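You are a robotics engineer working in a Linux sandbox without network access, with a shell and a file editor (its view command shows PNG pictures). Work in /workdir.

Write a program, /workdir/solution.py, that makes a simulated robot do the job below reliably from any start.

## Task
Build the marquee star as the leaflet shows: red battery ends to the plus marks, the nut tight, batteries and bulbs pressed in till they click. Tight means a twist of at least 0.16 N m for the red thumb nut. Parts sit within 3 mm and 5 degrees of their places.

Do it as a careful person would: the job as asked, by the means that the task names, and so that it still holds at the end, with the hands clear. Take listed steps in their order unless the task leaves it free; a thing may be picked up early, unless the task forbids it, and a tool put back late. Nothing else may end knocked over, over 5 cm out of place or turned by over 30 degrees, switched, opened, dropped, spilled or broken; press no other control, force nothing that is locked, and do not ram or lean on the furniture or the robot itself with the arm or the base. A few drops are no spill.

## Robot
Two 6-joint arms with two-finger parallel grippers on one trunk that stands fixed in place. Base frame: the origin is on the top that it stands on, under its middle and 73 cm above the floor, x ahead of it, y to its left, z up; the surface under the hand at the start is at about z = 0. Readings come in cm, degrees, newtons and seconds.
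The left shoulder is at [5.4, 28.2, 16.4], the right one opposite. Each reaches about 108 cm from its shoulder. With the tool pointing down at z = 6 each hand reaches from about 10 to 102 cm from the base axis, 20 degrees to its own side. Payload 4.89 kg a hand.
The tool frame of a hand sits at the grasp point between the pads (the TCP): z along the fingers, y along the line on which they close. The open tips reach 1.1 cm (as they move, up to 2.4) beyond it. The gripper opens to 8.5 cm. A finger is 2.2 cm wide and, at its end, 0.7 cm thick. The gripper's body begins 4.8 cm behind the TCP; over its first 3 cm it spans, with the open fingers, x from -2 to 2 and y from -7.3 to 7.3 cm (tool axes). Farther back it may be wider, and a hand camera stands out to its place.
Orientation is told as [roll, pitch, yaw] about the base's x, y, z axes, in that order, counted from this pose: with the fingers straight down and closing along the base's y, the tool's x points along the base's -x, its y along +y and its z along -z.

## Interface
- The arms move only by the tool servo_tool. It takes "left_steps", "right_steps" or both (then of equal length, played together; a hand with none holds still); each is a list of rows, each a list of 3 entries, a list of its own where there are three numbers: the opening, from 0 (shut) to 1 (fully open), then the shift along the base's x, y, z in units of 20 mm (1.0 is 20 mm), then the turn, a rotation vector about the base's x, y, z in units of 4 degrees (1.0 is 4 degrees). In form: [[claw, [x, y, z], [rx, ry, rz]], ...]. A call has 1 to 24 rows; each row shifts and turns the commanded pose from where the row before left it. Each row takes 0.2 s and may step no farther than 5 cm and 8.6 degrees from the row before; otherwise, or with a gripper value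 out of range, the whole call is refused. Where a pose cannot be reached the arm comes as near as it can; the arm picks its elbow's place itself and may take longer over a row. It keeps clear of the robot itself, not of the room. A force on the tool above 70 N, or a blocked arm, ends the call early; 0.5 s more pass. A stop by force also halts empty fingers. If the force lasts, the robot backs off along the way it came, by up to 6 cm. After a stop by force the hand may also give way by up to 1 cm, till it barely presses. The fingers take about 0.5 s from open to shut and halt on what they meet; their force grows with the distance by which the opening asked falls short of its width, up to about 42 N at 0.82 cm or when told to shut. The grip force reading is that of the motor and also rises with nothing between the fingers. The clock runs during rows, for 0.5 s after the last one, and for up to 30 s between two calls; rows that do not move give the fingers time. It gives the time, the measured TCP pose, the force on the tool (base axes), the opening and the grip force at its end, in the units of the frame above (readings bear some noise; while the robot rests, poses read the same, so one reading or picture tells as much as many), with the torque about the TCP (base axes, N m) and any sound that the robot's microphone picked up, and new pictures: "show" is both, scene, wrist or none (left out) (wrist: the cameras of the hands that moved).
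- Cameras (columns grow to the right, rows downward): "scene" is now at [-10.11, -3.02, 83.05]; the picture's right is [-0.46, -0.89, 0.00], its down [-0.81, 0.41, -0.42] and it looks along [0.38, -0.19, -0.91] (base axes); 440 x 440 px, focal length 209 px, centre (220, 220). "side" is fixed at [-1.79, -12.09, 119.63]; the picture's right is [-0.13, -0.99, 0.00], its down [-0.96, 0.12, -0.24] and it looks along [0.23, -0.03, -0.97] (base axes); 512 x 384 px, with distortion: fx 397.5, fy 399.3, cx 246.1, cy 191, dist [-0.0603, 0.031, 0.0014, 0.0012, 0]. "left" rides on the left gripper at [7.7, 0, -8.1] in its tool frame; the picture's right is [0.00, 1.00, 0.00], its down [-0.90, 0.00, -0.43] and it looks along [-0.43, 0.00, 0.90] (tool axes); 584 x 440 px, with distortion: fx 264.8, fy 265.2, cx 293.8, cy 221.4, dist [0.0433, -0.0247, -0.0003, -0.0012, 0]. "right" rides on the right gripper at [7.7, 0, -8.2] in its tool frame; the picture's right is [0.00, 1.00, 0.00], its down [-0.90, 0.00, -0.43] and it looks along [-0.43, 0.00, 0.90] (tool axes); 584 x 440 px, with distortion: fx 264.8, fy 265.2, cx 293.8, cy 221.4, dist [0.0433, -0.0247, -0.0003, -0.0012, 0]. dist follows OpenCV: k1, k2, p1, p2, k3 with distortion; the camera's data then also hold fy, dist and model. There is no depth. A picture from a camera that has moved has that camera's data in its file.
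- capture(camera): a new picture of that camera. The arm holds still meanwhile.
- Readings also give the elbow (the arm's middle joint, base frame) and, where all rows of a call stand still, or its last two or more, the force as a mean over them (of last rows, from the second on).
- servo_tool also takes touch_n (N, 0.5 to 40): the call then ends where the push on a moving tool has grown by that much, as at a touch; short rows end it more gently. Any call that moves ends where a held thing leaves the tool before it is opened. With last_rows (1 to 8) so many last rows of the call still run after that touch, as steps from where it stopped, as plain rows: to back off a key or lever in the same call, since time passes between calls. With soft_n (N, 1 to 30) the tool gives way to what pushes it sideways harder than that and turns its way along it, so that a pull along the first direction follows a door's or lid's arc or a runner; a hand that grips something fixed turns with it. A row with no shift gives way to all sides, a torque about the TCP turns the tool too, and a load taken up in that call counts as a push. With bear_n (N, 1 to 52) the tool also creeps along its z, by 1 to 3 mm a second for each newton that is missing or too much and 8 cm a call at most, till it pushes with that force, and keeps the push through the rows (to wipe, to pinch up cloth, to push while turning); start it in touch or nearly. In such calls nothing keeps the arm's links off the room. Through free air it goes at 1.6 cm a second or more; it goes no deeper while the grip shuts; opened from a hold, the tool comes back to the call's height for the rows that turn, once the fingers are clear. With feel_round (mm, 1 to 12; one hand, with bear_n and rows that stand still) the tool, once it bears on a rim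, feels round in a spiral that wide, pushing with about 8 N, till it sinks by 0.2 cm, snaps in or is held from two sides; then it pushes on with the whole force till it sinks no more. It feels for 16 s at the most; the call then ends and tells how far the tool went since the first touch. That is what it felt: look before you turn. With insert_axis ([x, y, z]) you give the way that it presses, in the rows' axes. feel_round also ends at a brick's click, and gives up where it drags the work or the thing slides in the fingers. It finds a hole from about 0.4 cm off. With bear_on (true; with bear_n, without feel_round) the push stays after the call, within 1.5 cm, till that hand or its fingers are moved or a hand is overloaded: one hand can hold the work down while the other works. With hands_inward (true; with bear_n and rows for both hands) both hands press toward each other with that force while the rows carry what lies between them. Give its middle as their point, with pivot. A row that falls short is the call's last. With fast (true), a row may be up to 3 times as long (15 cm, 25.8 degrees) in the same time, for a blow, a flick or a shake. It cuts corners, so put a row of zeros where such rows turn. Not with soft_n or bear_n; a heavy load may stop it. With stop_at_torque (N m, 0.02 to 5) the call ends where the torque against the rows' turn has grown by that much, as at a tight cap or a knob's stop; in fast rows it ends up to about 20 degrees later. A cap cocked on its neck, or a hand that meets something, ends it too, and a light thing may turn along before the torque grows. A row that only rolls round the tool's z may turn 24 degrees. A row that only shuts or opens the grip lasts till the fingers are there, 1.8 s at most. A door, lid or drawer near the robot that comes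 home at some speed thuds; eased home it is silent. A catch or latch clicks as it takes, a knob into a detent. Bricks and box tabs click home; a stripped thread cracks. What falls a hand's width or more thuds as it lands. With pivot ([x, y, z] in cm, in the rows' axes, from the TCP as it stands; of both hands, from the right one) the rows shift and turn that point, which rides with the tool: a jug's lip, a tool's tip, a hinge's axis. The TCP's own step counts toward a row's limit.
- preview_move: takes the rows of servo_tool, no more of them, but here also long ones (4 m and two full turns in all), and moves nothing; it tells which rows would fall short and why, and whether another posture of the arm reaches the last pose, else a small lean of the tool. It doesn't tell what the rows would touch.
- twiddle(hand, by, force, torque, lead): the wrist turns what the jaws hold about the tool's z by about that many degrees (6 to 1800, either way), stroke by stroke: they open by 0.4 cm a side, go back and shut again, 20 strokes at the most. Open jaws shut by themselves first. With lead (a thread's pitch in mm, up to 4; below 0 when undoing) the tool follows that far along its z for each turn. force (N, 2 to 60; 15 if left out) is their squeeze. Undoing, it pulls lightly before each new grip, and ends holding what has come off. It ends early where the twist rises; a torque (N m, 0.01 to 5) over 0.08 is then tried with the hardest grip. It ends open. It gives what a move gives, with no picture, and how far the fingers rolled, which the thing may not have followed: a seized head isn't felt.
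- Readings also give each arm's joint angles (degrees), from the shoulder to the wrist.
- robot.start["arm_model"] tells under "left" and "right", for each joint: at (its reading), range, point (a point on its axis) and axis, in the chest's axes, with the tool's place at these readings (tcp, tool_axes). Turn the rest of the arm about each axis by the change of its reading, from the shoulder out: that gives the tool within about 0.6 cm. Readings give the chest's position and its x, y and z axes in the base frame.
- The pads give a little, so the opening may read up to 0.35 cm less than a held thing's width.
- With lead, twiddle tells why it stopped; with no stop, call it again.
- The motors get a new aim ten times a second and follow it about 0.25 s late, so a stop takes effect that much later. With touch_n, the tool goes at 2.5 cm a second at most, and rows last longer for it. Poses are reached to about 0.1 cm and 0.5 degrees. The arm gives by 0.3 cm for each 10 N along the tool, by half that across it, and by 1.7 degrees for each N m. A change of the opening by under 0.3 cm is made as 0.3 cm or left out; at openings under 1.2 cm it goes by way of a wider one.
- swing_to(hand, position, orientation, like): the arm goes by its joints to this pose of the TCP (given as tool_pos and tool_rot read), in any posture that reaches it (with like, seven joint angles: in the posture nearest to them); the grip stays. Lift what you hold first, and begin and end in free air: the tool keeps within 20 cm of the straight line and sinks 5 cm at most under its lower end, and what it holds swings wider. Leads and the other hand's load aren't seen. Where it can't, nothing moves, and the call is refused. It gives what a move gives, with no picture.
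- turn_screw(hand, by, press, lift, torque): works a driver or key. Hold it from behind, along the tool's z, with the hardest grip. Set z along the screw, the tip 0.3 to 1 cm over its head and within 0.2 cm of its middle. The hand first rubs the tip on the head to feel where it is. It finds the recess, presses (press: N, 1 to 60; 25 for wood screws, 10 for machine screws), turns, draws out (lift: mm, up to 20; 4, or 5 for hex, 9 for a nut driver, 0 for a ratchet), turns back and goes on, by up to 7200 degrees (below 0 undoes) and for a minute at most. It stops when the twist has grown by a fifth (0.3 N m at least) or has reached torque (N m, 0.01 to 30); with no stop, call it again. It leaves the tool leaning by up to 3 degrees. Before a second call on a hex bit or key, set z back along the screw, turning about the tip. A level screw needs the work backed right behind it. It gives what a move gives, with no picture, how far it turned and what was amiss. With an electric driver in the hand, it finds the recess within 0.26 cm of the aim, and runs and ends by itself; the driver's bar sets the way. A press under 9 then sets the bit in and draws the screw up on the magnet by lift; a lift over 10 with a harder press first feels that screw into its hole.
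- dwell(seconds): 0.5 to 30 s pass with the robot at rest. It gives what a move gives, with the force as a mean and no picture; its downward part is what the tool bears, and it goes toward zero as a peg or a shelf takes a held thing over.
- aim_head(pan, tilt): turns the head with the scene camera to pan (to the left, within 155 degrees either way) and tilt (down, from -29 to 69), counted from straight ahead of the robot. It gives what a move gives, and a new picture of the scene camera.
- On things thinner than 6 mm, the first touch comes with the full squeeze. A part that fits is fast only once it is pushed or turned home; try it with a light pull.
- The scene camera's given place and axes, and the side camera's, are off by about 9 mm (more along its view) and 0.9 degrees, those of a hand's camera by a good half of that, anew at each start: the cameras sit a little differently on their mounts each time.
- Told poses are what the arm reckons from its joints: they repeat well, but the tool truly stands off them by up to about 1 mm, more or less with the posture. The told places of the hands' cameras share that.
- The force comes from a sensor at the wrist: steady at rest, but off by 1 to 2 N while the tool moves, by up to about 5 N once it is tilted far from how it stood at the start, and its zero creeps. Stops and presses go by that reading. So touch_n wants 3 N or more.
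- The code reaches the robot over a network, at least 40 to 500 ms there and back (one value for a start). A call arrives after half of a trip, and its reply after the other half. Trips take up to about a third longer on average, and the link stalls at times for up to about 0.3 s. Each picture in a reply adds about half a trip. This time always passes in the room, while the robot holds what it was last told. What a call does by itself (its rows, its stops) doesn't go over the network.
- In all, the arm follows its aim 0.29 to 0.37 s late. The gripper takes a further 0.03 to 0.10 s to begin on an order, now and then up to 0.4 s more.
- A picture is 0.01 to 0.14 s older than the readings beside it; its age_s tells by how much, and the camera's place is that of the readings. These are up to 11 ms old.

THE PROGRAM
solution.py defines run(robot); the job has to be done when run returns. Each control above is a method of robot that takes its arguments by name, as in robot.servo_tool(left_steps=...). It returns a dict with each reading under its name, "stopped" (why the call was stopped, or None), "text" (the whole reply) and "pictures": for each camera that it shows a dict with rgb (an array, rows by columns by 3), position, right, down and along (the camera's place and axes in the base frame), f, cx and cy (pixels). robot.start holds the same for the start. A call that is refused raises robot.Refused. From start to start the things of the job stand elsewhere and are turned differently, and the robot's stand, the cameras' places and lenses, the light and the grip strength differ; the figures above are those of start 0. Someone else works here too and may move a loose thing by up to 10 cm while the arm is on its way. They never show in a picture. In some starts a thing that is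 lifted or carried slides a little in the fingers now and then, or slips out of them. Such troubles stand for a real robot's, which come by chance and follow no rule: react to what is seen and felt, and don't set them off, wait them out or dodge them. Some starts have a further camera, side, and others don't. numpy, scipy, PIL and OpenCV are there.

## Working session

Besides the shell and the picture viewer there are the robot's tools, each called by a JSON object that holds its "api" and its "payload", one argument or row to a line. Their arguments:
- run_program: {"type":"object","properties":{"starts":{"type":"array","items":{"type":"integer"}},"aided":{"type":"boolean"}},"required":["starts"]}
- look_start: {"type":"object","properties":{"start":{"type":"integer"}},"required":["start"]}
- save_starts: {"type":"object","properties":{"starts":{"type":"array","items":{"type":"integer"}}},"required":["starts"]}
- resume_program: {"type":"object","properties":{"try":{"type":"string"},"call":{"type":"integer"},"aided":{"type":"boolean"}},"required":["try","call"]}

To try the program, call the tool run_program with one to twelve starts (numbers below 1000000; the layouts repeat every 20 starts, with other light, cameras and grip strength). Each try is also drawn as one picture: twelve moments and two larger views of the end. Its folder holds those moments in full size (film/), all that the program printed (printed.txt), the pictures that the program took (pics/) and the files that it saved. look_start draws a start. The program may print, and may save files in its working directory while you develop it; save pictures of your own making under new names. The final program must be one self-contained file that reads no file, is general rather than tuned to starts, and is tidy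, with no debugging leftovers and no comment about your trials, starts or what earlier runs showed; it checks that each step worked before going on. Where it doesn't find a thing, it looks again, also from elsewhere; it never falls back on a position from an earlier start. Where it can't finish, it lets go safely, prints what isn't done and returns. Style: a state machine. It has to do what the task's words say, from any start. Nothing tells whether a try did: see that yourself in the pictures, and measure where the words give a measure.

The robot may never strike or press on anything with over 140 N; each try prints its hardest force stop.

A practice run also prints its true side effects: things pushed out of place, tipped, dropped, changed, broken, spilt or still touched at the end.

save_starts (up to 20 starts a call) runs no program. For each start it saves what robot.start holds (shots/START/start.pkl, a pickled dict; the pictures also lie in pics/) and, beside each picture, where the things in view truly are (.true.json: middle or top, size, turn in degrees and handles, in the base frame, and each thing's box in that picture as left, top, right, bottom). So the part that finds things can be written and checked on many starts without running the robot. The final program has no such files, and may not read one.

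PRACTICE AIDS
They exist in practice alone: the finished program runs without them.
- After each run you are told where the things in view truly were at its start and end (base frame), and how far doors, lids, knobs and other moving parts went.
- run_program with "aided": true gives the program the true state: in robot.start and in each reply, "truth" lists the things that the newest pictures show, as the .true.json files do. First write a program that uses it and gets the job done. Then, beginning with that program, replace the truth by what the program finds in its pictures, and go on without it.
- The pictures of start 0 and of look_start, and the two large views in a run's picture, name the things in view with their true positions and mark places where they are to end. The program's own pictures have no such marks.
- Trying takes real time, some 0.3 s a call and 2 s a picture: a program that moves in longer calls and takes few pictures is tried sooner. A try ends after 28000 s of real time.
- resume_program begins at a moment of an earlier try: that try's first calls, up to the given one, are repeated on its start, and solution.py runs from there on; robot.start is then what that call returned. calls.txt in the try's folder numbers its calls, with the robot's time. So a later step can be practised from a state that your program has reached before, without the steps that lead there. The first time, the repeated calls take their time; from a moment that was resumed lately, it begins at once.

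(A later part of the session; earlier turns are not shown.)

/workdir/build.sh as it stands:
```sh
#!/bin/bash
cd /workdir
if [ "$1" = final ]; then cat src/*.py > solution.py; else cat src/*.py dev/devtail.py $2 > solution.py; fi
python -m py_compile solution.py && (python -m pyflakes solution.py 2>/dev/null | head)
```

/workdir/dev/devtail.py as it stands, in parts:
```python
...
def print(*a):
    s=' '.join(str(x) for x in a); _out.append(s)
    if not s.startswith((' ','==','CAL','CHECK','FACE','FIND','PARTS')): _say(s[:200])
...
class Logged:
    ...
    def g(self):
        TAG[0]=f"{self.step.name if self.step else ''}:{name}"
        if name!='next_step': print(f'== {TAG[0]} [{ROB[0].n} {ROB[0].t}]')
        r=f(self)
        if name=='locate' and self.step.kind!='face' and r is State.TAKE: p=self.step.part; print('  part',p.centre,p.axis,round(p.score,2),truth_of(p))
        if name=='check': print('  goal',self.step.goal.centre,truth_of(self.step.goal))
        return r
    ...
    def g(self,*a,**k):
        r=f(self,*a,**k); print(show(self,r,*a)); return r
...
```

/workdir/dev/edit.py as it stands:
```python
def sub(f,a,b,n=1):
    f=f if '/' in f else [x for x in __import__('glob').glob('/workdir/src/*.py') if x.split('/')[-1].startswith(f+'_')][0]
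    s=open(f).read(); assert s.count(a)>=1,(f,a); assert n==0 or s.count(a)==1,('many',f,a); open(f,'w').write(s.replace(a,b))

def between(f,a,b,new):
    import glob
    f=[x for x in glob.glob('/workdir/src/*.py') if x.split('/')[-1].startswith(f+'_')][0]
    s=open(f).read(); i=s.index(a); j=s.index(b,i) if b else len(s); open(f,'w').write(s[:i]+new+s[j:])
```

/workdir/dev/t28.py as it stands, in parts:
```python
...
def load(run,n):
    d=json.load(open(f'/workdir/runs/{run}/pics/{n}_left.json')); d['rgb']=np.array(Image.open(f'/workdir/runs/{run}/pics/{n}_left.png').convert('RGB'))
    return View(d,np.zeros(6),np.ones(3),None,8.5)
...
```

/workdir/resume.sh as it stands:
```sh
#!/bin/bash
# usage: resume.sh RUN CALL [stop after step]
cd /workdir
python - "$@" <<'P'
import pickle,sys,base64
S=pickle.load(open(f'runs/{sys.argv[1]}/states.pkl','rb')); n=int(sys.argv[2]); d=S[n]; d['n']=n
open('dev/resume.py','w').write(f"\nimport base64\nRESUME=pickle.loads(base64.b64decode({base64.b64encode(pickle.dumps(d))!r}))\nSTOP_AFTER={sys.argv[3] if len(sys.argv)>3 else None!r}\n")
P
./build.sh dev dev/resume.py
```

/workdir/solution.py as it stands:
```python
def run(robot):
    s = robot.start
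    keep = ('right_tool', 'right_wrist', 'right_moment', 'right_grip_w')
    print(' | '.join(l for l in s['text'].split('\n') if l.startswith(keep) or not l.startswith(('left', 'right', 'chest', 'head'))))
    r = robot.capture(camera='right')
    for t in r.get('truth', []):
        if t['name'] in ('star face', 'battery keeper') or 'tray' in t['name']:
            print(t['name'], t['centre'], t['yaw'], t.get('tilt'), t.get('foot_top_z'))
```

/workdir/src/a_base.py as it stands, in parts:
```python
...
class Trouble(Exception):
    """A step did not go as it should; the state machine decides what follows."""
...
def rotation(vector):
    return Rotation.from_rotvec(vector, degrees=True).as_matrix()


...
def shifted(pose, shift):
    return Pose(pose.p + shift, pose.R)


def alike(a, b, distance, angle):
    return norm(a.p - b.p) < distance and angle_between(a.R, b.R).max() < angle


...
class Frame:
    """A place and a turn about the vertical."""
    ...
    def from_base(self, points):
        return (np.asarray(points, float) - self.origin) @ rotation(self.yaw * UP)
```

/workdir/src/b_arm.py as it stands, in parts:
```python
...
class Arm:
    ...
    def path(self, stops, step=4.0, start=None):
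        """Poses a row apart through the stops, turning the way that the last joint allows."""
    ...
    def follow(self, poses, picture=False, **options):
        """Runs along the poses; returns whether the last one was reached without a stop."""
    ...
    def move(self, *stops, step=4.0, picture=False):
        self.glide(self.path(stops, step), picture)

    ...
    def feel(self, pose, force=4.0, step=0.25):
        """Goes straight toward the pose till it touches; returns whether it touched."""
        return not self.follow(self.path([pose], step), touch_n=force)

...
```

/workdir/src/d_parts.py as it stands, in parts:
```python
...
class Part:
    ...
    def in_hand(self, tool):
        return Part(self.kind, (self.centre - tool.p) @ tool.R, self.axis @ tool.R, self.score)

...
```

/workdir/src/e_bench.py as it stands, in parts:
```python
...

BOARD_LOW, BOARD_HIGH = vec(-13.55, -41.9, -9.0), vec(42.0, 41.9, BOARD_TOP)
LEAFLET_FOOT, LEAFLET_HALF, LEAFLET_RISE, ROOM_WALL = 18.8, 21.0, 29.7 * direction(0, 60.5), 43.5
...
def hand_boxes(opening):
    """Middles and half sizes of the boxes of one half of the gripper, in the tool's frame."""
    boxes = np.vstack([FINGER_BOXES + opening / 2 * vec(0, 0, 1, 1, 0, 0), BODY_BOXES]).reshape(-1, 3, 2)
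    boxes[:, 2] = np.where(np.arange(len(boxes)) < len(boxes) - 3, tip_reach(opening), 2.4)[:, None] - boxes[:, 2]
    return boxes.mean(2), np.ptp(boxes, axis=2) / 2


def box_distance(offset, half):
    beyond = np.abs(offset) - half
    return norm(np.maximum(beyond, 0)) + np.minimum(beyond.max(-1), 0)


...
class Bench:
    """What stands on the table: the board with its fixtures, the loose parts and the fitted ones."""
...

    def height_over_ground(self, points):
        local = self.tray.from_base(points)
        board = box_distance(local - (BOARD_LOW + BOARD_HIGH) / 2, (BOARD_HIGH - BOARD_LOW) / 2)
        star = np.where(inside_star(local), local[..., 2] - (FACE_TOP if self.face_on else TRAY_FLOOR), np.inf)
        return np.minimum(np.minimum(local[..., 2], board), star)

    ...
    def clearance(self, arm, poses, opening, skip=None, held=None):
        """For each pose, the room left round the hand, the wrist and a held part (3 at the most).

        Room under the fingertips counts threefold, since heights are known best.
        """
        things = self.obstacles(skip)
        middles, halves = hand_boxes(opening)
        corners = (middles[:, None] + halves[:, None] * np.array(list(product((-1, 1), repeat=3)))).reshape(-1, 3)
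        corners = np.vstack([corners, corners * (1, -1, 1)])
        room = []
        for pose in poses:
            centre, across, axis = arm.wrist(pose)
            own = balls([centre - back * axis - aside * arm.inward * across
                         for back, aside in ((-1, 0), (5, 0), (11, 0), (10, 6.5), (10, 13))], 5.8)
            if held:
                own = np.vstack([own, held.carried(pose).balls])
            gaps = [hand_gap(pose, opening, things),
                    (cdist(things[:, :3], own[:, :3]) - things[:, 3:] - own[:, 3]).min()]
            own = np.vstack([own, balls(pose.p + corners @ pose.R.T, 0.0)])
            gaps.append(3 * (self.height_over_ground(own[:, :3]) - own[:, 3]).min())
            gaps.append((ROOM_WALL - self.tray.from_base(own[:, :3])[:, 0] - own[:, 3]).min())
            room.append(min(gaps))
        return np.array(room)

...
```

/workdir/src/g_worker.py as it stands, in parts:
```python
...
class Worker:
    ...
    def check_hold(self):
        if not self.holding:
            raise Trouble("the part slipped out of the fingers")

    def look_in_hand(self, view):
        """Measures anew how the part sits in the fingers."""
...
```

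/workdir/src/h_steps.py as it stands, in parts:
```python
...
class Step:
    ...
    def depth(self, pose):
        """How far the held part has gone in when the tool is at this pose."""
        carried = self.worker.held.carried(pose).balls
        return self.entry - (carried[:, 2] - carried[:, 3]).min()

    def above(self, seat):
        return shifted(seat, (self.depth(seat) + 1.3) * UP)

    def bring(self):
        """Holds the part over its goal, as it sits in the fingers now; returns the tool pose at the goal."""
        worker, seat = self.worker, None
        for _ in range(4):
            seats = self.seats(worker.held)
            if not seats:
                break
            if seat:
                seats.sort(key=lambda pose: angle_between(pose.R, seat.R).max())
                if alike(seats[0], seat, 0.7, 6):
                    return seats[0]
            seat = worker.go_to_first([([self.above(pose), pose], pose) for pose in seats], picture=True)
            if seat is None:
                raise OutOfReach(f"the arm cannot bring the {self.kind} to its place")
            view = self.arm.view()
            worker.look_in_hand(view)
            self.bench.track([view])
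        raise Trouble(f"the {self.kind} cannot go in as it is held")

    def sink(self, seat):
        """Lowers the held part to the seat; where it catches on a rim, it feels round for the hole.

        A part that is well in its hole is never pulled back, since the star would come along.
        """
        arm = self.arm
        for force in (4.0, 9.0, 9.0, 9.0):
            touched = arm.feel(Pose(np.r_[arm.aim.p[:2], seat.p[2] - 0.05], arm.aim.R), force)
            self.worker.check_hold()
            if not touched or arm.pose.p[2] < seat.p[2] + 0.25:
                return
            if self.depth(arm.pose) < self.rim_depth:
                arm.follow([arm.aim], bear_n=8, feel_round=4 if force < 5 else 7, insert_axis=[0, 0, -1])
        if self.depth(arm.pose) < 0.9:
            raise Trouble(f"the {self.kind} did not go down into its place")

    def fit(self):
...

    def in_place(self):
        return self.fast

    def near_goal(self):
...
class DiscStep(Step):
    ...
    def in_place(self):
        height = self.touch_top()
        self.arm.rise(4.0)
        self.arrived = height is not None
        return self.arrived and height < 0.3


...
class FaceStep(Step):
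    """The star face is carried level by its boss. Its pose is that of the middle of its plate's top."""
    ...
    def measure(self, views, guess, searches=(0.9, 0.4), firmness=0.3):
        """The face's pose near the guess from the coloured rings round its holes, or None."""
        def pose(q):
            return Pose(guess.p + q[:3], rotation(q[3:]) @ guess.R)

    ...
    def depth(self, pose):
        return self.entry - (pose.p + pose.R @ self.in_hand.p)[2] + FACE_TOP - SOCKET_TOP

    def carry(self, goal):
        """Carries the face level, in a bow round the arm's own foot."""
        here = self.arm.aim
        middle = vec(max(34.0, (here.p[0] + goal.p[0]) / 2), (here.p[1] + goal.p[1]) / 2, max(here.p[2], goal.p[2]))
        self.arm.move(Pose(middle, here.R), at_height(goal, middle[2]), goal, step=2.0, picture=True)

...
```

{"api": "resume_program", "payload": {
  "try": "runs/023_start110",
  "call": 138,
  "aided": true
}}

```text
start 110: the program ran to its end; ended at 299 s after 1 calls; force stops 0; side effects: mq face is still touched; picture: runs/029_start110/film.png
truly, at the start (base frame, cm): battery keeper middle [25.2, 15.5, 1.9], turned -90.0 degrees; star face middle [25.2, -56.9, 1.8], turned -176.0 degrees; glitter rosette middle [36.4, 24.9, 0.5], turned -112.0 degrees; teal battery middle [21.7, -5.0, 1.6], turned 6.0 degrees; teal battery middle [29.0, -5.7, 1.6], turned 154.0 degrees; red thumb nut middle [30.0, 22.4, 0.7], turned -160.0 degrees; red bulb middle [36.0, 15.1, 1.8], turned -150.0 degrees; red bulb middle [44.5, 23.0, 0.9], turned 68.0 degrees; red bulb middle [54.0, 7.0, 1.8], turned 81.0 degrees; red bulb middle [24.5, 26.0, 0.9], turned 77.0 degrees; red bulb middle [37.3, 4.3, 1.8], turned 162.0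 degrees; gold bulb middle [28.1, 7.9, 1.8], turned 152.0 degrees; gold bulb middle [46.1, -3.4, 1.8], turned 16.0 degrees; gold bulb middle [38.2, 8.6, 1.8], turned -103.0 degrees; gold bulb middle [32.5, 13.6, 1.8], turned -37.0 degrees; gold bulb middle [52.6, 13.5, 1.8], turned -58.0 degrees
truly, at the end (base frame, cm): battery keeper middle [33.1, -22.1, 3.0], turned -91.0 degrees; star face middle [33.4, -23.4, 9.4], turned -162.0 degrees; glitter rosette middle [36.4, 24.9, 0.5], turned -112.0 degrees; teal battery middle [35.3, -22.1, 2.1], turned -90.0 degrees; teal battery middle [31.1, -22.1, 2.1], turned -90.0 degrees; red thumb nut middle [30.0, 22.4, 0.7], turned -160.0 degrees; red bulb middle [36.0, 15.1, 1.8], turned -150.0 degrees; red bulb middle [44.5, 23.0, 0.9], turned 68.0 degrees; red bulb middle [54.0, 7.0, 1.8], turned 81.0 degrees; red bulb middle [24.5, 26.0, 0.9], turned 77.0 degrees; red bulb middle [37.3, 4.3, 1.8], turned 161.0 degrees; gold bulb middle [28.1, 7.9, 1.8], turned 152.0 degrees; gold bulb middle [46.1, -3.4, 1.8], turned 16.0 degrees; gold bulb middle [38.2, 8.6, 1.8], turned -103.0 degrees; gold bulb middle [32.5, 13.6, 1.8], turned -42.0 degrees; gold bulb middle [52.6, 13.5, 1.8], turned -58.0 degrees
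t: 298.9 | right_tool_pos: [32.83, -22.13, 11.64] | right_tool_rot: [-0.3, 13.2, -0.3] | right_wrist_force: [0.6, 0.1, -0.8] | right_moment: [-0.03, 0.1, -0.01] | right_grip_width: 2.63
battery keeper [33.1, -22.1, 3.0] -91.0 0 [2.8, 3.3]
star face [33.4, -23.4, 9.4] -162.0 0 [8.4, 10.3]
```

```bash
cd /workdir && cp -r src src_bak23 && ./build.sh final && cat > /tmp/edge.py <<'E'
import sys,pickle; sys.path.insert(0,'/workdir')
from solution import *
np.set_printoptions(suppress=True,precision=2,linewidth=170)
L=pickle.load(open('/workdir/runs/024_start101/log.pkl','rb')); C=pickle.load(open('/workdir/runs/024_start101/cal.pkl','rb'))
tray=Frame(*C['tray']); print(tray); b=Bench(tray)
for n,tag,name,kw,r in L:
    if n in (53,63,90,518,564,573) and name=='servo_tool':
        R=Rotation.from_euler('xyz',r['left_tool_rot'],degrees=True).as_matrix()@FINGERS_DOWN; p=np.array(r['left_tool_pos']); w=r['left_grip_width']
        m,h=hand_boxes(w); c=(m[:,None]+h[:,None]*np.array(list(product((-1,1),repeat=3)))).reshape(-1,3); c=np.vstack([c,c*(1,-1,1)])
        P=p+c@R.T; g=b.height_over_ground(P); k=np.argsort(g)[:3]
        print(n,tag,r['left_tool_rot'],r['left_wrist_force'],r['left_moment'],r['stopped'] is not None)
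        for i in k: print('    ',c[i],'base',P[i],'tray',tray.from_base(P[i]),round(g[i],2))
E
python /tmp/edge.py; grep -h "^CAL left" runs/022_*/log.txt runs/024_*/log.txt | sed -E 's/.*origin=array//; s/np.float64//' | sort -u | cut -c1-50; grep -l "met something" runs/02*/log.txt
```

```text
Frame(origin=array([ 33.25, -22.11,   0.01]), yaw=np.float64(-0.1819275674661185))
53 first battery:take [-0.1, 11.2, -51.0] [-0.9, 0.5, -0.7] [0.06, -0.11, -0.01] True
     [-1.1  -2.09  2.39] base [51.72 19.96  0.78] tray [18.33 42.13  0.76] 0.23
     [-1.1  -1.34  2.39] base [52.3  20.43  0.78] tray [18.92 42.61  0.76] 0.71
     [-1.1   2.09  2.39] base [54.97 22.6   0.77] tray [21.58 44.78  0.76] 0.76
63 first battery:take [0.2, -10.5, 129.4] [-1.1, 0.1, 0.7] [0.0, -0.14, 0.0] True
     [1.1  2.15 2.38] base [51.69 19.85  0.94] tray [18.31 42.02  0.93] 0.13
     [1.1  1.4  2.38] base [52.27 20.33  0.94] tray [18.88 42.5   0.92] 0.6
     [ 1.1  -2.15  2.38] base [55.   22.58  0.93] tray [21.61 44.76  0.91] 0.91
90 first battery:take [0.0, 11.5, -52.4] [-0.4, 0.3, -0.8] [-0.02, -0.04, 0.02] False
     [-1.1   1.34  2.39] base [53.45 22.47  0.15] tray [20.06 44.65  0.14] 0.14
     [-1.1   2.09  2.39] base [54.05 22.93  0.15] tray [20.66 45.11  0.14] 0.14
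     [-1.1  -2.09  2.39] base [50.73 20.37  0.15] tray [17.34 42.54  0.14] 0.14
518 gold bulb 3:take [0.3, 47.7, -25.2] [-2.4, 1.4, -3.0] [0.1, 0.02, 0.06] True
     [-1.1  -2.38  2.32] base [32.   20.01  0.75] tray [-1.38 42.12  0.73] 0.22
     [-1.1  -1.63  2.32] base [32.32 20.68  0.75] tray [-1.06 42.8   0.73] 0.73
     [-1.1   1.63  2.32] base [33.72 23.63  0.76] tray [ 0.33 45.74  0.75] 0.75
564 gold bulb 4:take [-0.2, 48.1, -25.1] [-2.2, 1.2, -3.1] [0.13, 0.03, 0.05] True
     [-1.1  -2.38  2.32] base [31.96 20.02  0.75] tray [-1.42 42.13  0.73] 0.23
     [-1.1   2.38  2.32] base [33.97 24.33  0.74] tray [ 0.58 46.45  0.72] 0.72
     [-1.1   1.63  2.32] base [33.65 23.65  0.74] tray [ 0.26 45.77  0.72] 0.72
573 gold bulb 4:take [-0.1, 0.1, -72.4] [-0.8, -0.1, -0.3] [0.02, -0.13, 0.02] False
     [-1.1  -2.38  2.32] base [20.79 19.98  0.57] tray [-12.59  42.06   0.56] 0.16
     [-1.1  -1.63  2.32] base [21.5  20.21  0.57] tray [-11.88  42.29   0.55] 0.39
     [-1.1   2.38  2.32] base [25.33 21.42  0.56] tray [-8.06 43.51  0.55] 0.55
([ 28.11, -26.92,  -0.03]), yaw=(0.048983634732053
([ 28.21, -31.9 ,  -0.01]), yaw=(0.082365939506757
([ 33.09, -22.06,   0.04]), yaw=(0.018061517712709
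([ 33.12, -31.9 ,   0.01]), yaw=(0.050415942836650
([ 33.15, -21.9 ,  -0.01]), yaw=(-0.01357653083391
([ 33.17, -11.91,  -0.02]), yaw=(0.024695553374726
([ 33.17, -26.9 ,  -0.11]), yaw=(-0.04171795959663
([ 33.19, -31.93,   0.  ]), yaw=(0.152002136636753
([ 33.2 , -32.06,  -0.01]), yaw=(0.031455720059739
([ 33.24, -31.94,  -0.04]), yaw=(-0.11301185308366
([ 33.25, -21.92,   0.  ]), yaw=(0.107256719643032
([ 33.25, -22.11,   0.01]), yaw=(-0.18192756746611
([ 33.28, -21.98,   0.  ]), yaw=(-0.01178329290729
([ 33.33, -21.99,  -0.03]), yaw=(0.073157350199608
runs/024_start101/log.txt
```

```bash
cd /workdir && cat > dev/e.py <<'E'
from edit import *
sub('e','BOARD_LOW, BOARD_HIGH = vec(-13.55, -41.9, -9.0), vec(42.0, 41.9, BOARD_TOP)','BOARD_LOW, BOARD_HIGH = vec(-13.55, -42.0, -9.0), vec(42.0, 42.0, BOARD_TOP)')
sub('e','''    def height_over_ground(self, points):
        local = self.tray.from_base(points)
        board = box_distance(local - (BOARD_LOW + BOARD_HIGH) / 2, (BOARD_HIGH - BOARD_LOW) / 2)
''','''    def height_over_ground(self, points, margin=0.0):
        """The distance from the table, the star or the board; the board is taken to be wider by the margin."""
        local = self.tray.from_base(points)
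        board = box_distance(local - (BOARD_LOW + BOARD_HIGH) / 2, (BOARD_HIGH - BOARD_LOW) / 2 + margin * (EX + EY))
''')
sub('e','gaps.append(3 * (self.height_over_ground(own[:, :3]) - own[:, 3]).min())','gaps.append(3 * (self.height_over_ground(own[:, :3], 0.15) - own[:, 3]).min())')
sub('h','''        arm = self.arm
        for force in (4.0, 9.0, 9.0, 9.0):
            touched = arm.feel(Pose(np.r_[arm.aim.p[:2], seat.p[2] - 0.05], arm.aim.R), force)
            self.worker.check_hold()
            if not touched or arm.pose.p[2] < seat.p[2] + 0.25:
                return
            if self.depth(arm.pose) < self.rim_depth:
                arm.follow([arm.aim], bear_n=8, feel_round=4 if force < 5 else 7, insert_axis=[0, 0, -1])
        if self.depth(arm.pose) < 0.9:
            raise Trouble(f"the {self.kind} did not go down into its place")
''','''        for force, reach in ((4.0, 4), (9.0, 7), (9.0, 7), (9.0, 7)):
            if self.lower(seat, force):
                return
            if self.depth(self.arm.pose) < self.rim_depth:
                self.feel_round(reach)
        if self.depth(self.arm.pose) < 0.9:
            raise Trouble(f"the {self.kind} did not go down into its place")

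    def lower(self, seat, force):
        """Goes straight down till the held part touches; returns whether it has come to the seat's height."""
        arm = self.arm
        touched = arm.feel(Pose(np.r_[arm.aim.p[:2], seat.p[2] - 0.05], arm.aim.R), force)
        self.worker.check_hold()
        return not touched or arm.pose.p[2] < seat.p[2] + 0.25

    def feel_round(self, reach):
        self.arm.follow([self.arm.aim], bear_n=8, feel_round=reach, insert_axis=[0, 0, -1])
''')
between('h','''    def bring(self):
        arm, seat = self.arm, self.seat()''','''    def in_place(self):
        star = self.bench.star
''','''    def look_in_hand(self):
        """Measures anew how the face sits in the fingers; returns whether it was seen."""
        self.worker.check_hold()
        view = self.arm.view()
        tool = view.tool
        face = self.measure([view], Pose(tool.p + tool.R @ self.in_hand.p, tool.R @ self.in_hand.R), (1.2, 0.9, 0.4))
        if face:
            self.in_hand = Pose((face.p - tool.p) @ tool.R, tool.R.T @ face.R)
        return face is not None

    def bring(self):
        seat = self.seat()
        self.carry(self.above(seat))
        for _ in range(4):
            if not self.look_in_hand():
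                break
            before, seat = seat, self.seat()
            if alike(before, seat, 0.3, 2):
                return seat
            self.arm.move(self.above(seat), picture=True)
        raise Trouble("the star face does not sit well in the fingers")

    def feel_round(self, reach):
        """The round boss may turn in the fingers as it goes onto the stud, and the face then rests on the tray's wall.

        So it is set square first. On the stud it feels round only a little, since it takes the tray along.
        """
        arm = self.arm
        if self.depth(arm.pose) > 0.9:
            arm.move(shifted(arm.aim, 0.25 * UP), picture=True)
            self.look_in_hand()
            seat, reach = self.seat(), 4
            arm.move(Pose(np.r_[seat.p[:2], arm.aim.p[2]], seat.R))
            if self.lower(seat, 4.0):
                return
        super().feel_round(reach)

''')
E
cat dev/edit.py; cd dev && python e.py; cd .. && ./build.sh && grep -n "def look_in_hand" -B3 -A50 src/h_steps.py | tail -32
```

```text
def sub(f,a,b,n=1):
    f=f if '/' in f else [x for x in __import__('glob').glob('/workdir/src/*.py') if x.split('/')[-1].startswith(f+'_')][0]
    s=open(f).read(); assert s.count(a)>=1,(f,a); assert n==0 or s.count(a)==1,('many',f,a); open(f,'w').write(s.replace(a,b))

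def between(f,a,b,new):
    import glob
    f=[x for x in glob.glob('/workdir/src/*.py') if x.split('/')[-1].startswith(f+'_')][0]
    s=open(f).read(); i=s.index(a); j=s.index(b,i) if b else len(s); open(f,'w').write(s[:i]+new+s[j:])
436-            self.arm.move(self.above(seat), picture=True)
437-        raise Trouble("the star face does not sit well in the fingers")
438-
439-    def feel_round(self, reach):
440-        """The round boss may turn in the fingers as it goes onto the stud, and the face then rests on the tray's wall.
441-
442-        So it is set square first. On the stud it feels round only a little, since it takes the tray along.
443-        """
444-        arm = self.arm
445-        if self.depth(arm.pose) > 0.9:
446-            arm.move(shifted(arm.aim, 0.25 * UP), picture=True)
447-            self.look_in_hand()
448-            seat, reach = self.seat(), 4
449-            arm.move(Pose(np.r_[seat.p[:2], arm.aim.p[2]], seat.R))
450-            if self.lower(seat, 4.0):
451-                return
452-        super().feel_round(reach)
453-
454-    def in_place(self):
455-        star = self.bench.star
456-        views = self.worker.look(self.goal.centre, 22, 0, (4.5, -4.5))
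457-        face = self.measure(views, Pose(self.goal.centre, rotation(star.yaw * UP)), firmness=0.1)
458-        if face is None:
459-            return False
460-        self.face, offset = face, face.p - self.goal.centre
461-        return norm(offset[:2]) < 0.7 and abs(offset[2]) < 0.2 and angle_between(face.R[:, 2], UP) < 1.0
462-
463-    def near_goal(self):
464-        return self.arrived and self.in_place()
465-
466-    def check(self):
467-        if not self.in_place():
```

```bash
cd /workdir && grep -E "^== next" runs/024_start110/log.txt | head -6; grep -E "^== next" runs/024_start101/log.txt | head -6; ./resume.sh 024_start110 104 "star face"; cat > dev/roll.py <<'E'

_fb=FaceStep.bring
def _rolled(self):
    _fb(self); self.in_hand=Pose(self.in_hand.p,self.in_hand.R@rotation(ROLL*UP)); return self.seat()
FaceStep.bring=_rolled
E
(echo "ROLL=3.0"; cat dev/roll.py) >> solution.py
```

```text
== next [30]
== next [53]
== next [74]
== next [104]
== next [144]
== next [172]
== next [30]
== next [106]
== next [164]
== next [225]
== next [262]
== next [287]
```

{"api": "resume_program", "payload": {
  "try": "runs/024_start110",
  "call": 104,
  "aided": true
}}

```text
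start 110: the program ran to its end; ended at 307 s after 42 calls; force stops 0; side effects: none; picture: runs/030_start110/film.png
truly, at the start (base frame, cm): battery keeper middle [25.2, 15.5, 1.9], turned -90.0 degrees; star face middle [25.2, -56.9, 1.8], turned -176.0 degrees; glitter rosette middle [36.4, 24.9, 0.5], turned -112.0 degrees; teal battery middle [21.7, -5.0, 1.6], turned 6.0 degrees; teal battery middle [29.0, -5.7, 1.6], turned 154.0 degrees; red thumb nut middle [30.0, 22.4, 0.7], turned -160.0 degrees; red bulb middle [36.0, 15.1, 1.8], turned -150.0 degrees; red bulb middle [44.5, 23.0, 0.9], turned 68.0 degrees; red bulb middle [54.0, 7.0, 1.8], turned 81.0 degrees; red bulb middle [24.5, 26.0, 0.9], turned 77.0 degrees; red bulb middle [37.3, 4.3, 1.8], turned 162.0 degrees; gold bulb middle [28.1, 7.9, 1.8], turned 152.0 degrees; gold bulb middle [46.1, -3.4, 1.8], turned 16.0 degrees; gold bulb middle [38.2, 8.6, 1.8], turned -103.0 degrees; gold bulb middle [32.5, 13.6, 1.8], turned -37.0 degrees; gold bulb middle [52.6, 13.5, 1.8], turned -58.0 degrees
truly, at the end (base frame, cm): battery keeper middle [33.3, -21.8, 3.0], turned -90.0 degrees; star face middle [33.7, -23.1, 4.2], turned -162.0 degrees; glitter rosette middle [36.4, 24.9, 0.5], turned -112.0 degrees; teal battery middle [35.4, -21.9, 2.1], turned -90.0 degrees; teal battery middle [31.2, -21.9, 2.1], turned -92.0 degrees; red thumb nut middle [30.0, 22.4, 0.7], turned -160.0 degrees; red bulb middle [36.0, 15.1, 1.8], turned -150.0 degrees; red bulb middle [44.5, 23.0, 0.9], turned 68.0 degrees; red bulb middle [54.0, 7.0, 1.8], turned 81.0 degrees; red bulb middle [24.5, 26.0, 0.9], turned 77.0 degrees; red bulb middle [37.3, 4.3, 1.8], turned 161.0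 degrees; gold bulb middle [28.1, 7.9, 1.8], turned 152.0 degrees; gold bulb middle [46.1, -3.4, 1.8], turned 16.0 degrees; gold bulb middle [38.2, 8.6, 1.8], turned -103.0 degrees; gold bulb middle [32.5, 13.6, 1.8], turned -41.0 degrees; gold bulb middle [52.6, 13.5, 1.8], turned -58.0 degrees
real 93 sim 306.5 calls 146 left ['rosette'] 12
```

```bash
cd /workdir; awk '/== star face:fit/{f=1} f' runs/030_start110/log.txt | cut -c1-220; ./resume.sh 024_start101 225 "star face"; (echo "ROLL=-3.5"; cat dev/roll.py) >> solution.py
```

```text
== star face:fit [134 281.9]
FACE (array([ 33.4 , -21.67,   8.92]), array([ 0.13, -0.24,  0.15]))
    [137 293.1] {'touch_n': 4.0} [33.26, -21.95, 7.06] F [0.4, 0.1, 1.2] w 2.63 stopped in row 21 (right hand): touch
FACE (array([ 33.33, -21.81,   4.64]), array([ 0.24,  0.04, -2.23]))
    [140 297.7] {'touch_n': 4.0} [33.32, -21.87, 6.41] F [0.6, -0.3, 0.3] w 2.63 stopped in row 4 (right hand): touch
    [141 298.7] {'touch_n': 9.0} [33.33, -21.86, 6.4] F [-0.2, -0.6, 2.5] w 2.63 
    [142 300.2] servo_t [33.33, -21.86, 6.4] F [0.4, -0.5, -0.1] w 3.39 
== star face:secure [143 302.4]
== star face:check [143 302.4]
FACE (array([ 33.39, -21.73,   3.76]), array([0.15, 0.01, 0.24]))
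  goal [ 33.39 -21.73   3.67] true [33.7, -23.1, 4.2] err [-0.31  1.37 -0.53] tilt 0 yaw -162.0 z [3.4, 5.1]
== next [146]
```

{"api": "resume_program", "payload": {
  "try": "runs/024_start101",
  "call": 225,
  "aided": true
}}

```text
start 101: the program ran to its end; ended at 506 s after 38 calls; force stops 0; side effects: none; picture: runs/031_start101/film.png
truly, at the start (base frame, cm): battery keeper middle [25.2, 15.5, 1.9], turned -90.0 degrees; star face middle [30.8, -59.7, 1.8], turned -117.0 degrees; glitter rosette middle [44.3, -3.0, 1.4], turned 54.0 degrees; teal battery middle [22.1, 28.9, 0.7], turned -139.0 degrees; teal battery middle [48.5, 28.6, 0.7], turned -9.0 degrees; red thumb nut middle [53.4, 13.9, 1.6], turned -112.0 degrees; red bulb middle [17.0, 7.2, 0.9], turned -158.0 degrees; red bulb middle [31.5, 28.2, 0.9], turned 155.0 degrees; red bulb middle [50.9, 2.9, 1.8], turned 138.0 degrees; red bulb middle [49.4, 17.6, 1.8], turned 55.0 degrees; red bulb middle [19.2, -2.7, 1.6], turned -150.0 degrees; gold bulb middle [29.6, -2.6, 1.8], turned 157.0 degrees; gold bulb middle [39.9, 23.0, 0.9], turned 118.0 degrees; gold bulb middle [31.7, 22.7, 0.9], turned 103.0 degrees; gold bulb middle [24.9, 2.9, 1.8], turned 75.0 degrees; gold bulb middle [23.4, 20.4, 1.6], turned 69.0 degrees
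truly, at the end (base frame, cm): battery keeper middle [33.2, -22.2, 3.0], turned -90.0 degrees; star face middle [34.5, -22.2, 4.2], turned -90.0 degrees; glitter rosette middle [44.3, -3.0, 1.4], turned 54.0 degrees; teal battery middle [35.3, -22.1, 2.1], turned -90.0 degrees; teal battery middle [31.1, -22.2, 2.1], turned -90.0 degrees; red thumb nut middle [53.4, 13.9, 1.6], turned -112.0 degrees; red bulb middle [17.0, 7.2, 0.9], turned -158.0 degrees; red bulb middle [31.5, 28.2, 0.9], turned 155.0 degrees; red bulb middle [50.9, 2.9, 1.8], turned 139.0 degrees; red bulb middle [49.4, 17.6, 1.8], turned 54.0 degrees; red bulb middle [18.7, -3.8, 1.3], turned -128.0 degrees; gold bulb middle [29.6, -2.6, 1.8], turned 158.0 degrees; gold bulb middle [39.9, 23.0, 0.9], turned 118.0 degrees; gold bulb middle [31.7, 22.7, 0.9], turned 103.0 degrees; gold bulb middle [24.9, 2.8, 1.8], turned 74.0 degrees; gold bulb middle [23.2, 20.4, 1.6], turned 82.0 degrees
real 129 sim 505.8 calls 263 left ['rosette'] 12
```

```bash
cd /workdir && awk '/== star face:fit/{f=1} f' runs/031_start101/log.txt | cut -c1-220
```

```text
== star face:fit [249 471.2]
FACE (array([ 33.09, -21.59,   8.9 ]), array([-0.28, -0.01,  2.72]))
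FACE (array([ 33.09, -21.82,   8.86]), array([ 0.07, -0.19,  0.27]))
    [253 483.9] {'touch_n': 4.0} [33.15, -22.0, 6.9] F [0.5, -0.1, -0.3] w 2.58 stopped in row 21 (right hand): touch
FACE (array([ 33.14, -21.84,   4.54]), array([-0.09, -0.03,  3.75]))
    [256 487.7] {'touch_n': 4.0} [33.16, -21.98, 6.89] F [1.1, -0.1, -0.2] w 2.58 stopped in row 3 (right hand): touch
    [257 496.2] {'bear_n': 8, 'feel_round': 4} [33.23, -22.2, 6.15] F [-0.8, 0.7, 0.7] w 2.58 the right tool went since the first touch: [0.05, -0.2, -0.51] | stopped in row 1 (right hand): it sank and bears again, or is
    [258 497.1] {'touch_n': 9.0} [33.25, -22.19, 6.16] F [-0.9, 0.3, 0.3] w 2.58 
    [259 498.2] servo_t [33.26, -22.19, 6.16] F [0.5, 0.1, -0.8] w 3.4 
== star face:secure [260 500.3]
== star face:check [260 500.3]
FACE (array([ 33.24, -22.07,   3.69]), array([0.32, 0.26, 0.58]))
  goal [ 33.24 -22.07   3.71] true [34.5, -22.2, 4.2] err [-1.26  0.13 -0.49] tilt 0 yaw -90.0 z [3.4, 5.1]
== next [263]
```

```bash
cd /workdir && ./build.sh final; grep -n -i -E "open\(|truth|debug|pickle|imwrite|trial|\btry [0-9]|start [0-9]|TODO|ROLL=" solution.py; awk 'length>120' solution.py | wc -l; wc -l solution.py; cp solution.py final_v2.py; md5sum solution.py; diff final_v1.py final_v2.py | grep -c '^[<>]'
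```

```text
0
1889 solution.py
153d053b4dc5af3d4aaecd3f82918e7e  solution.py
68
```

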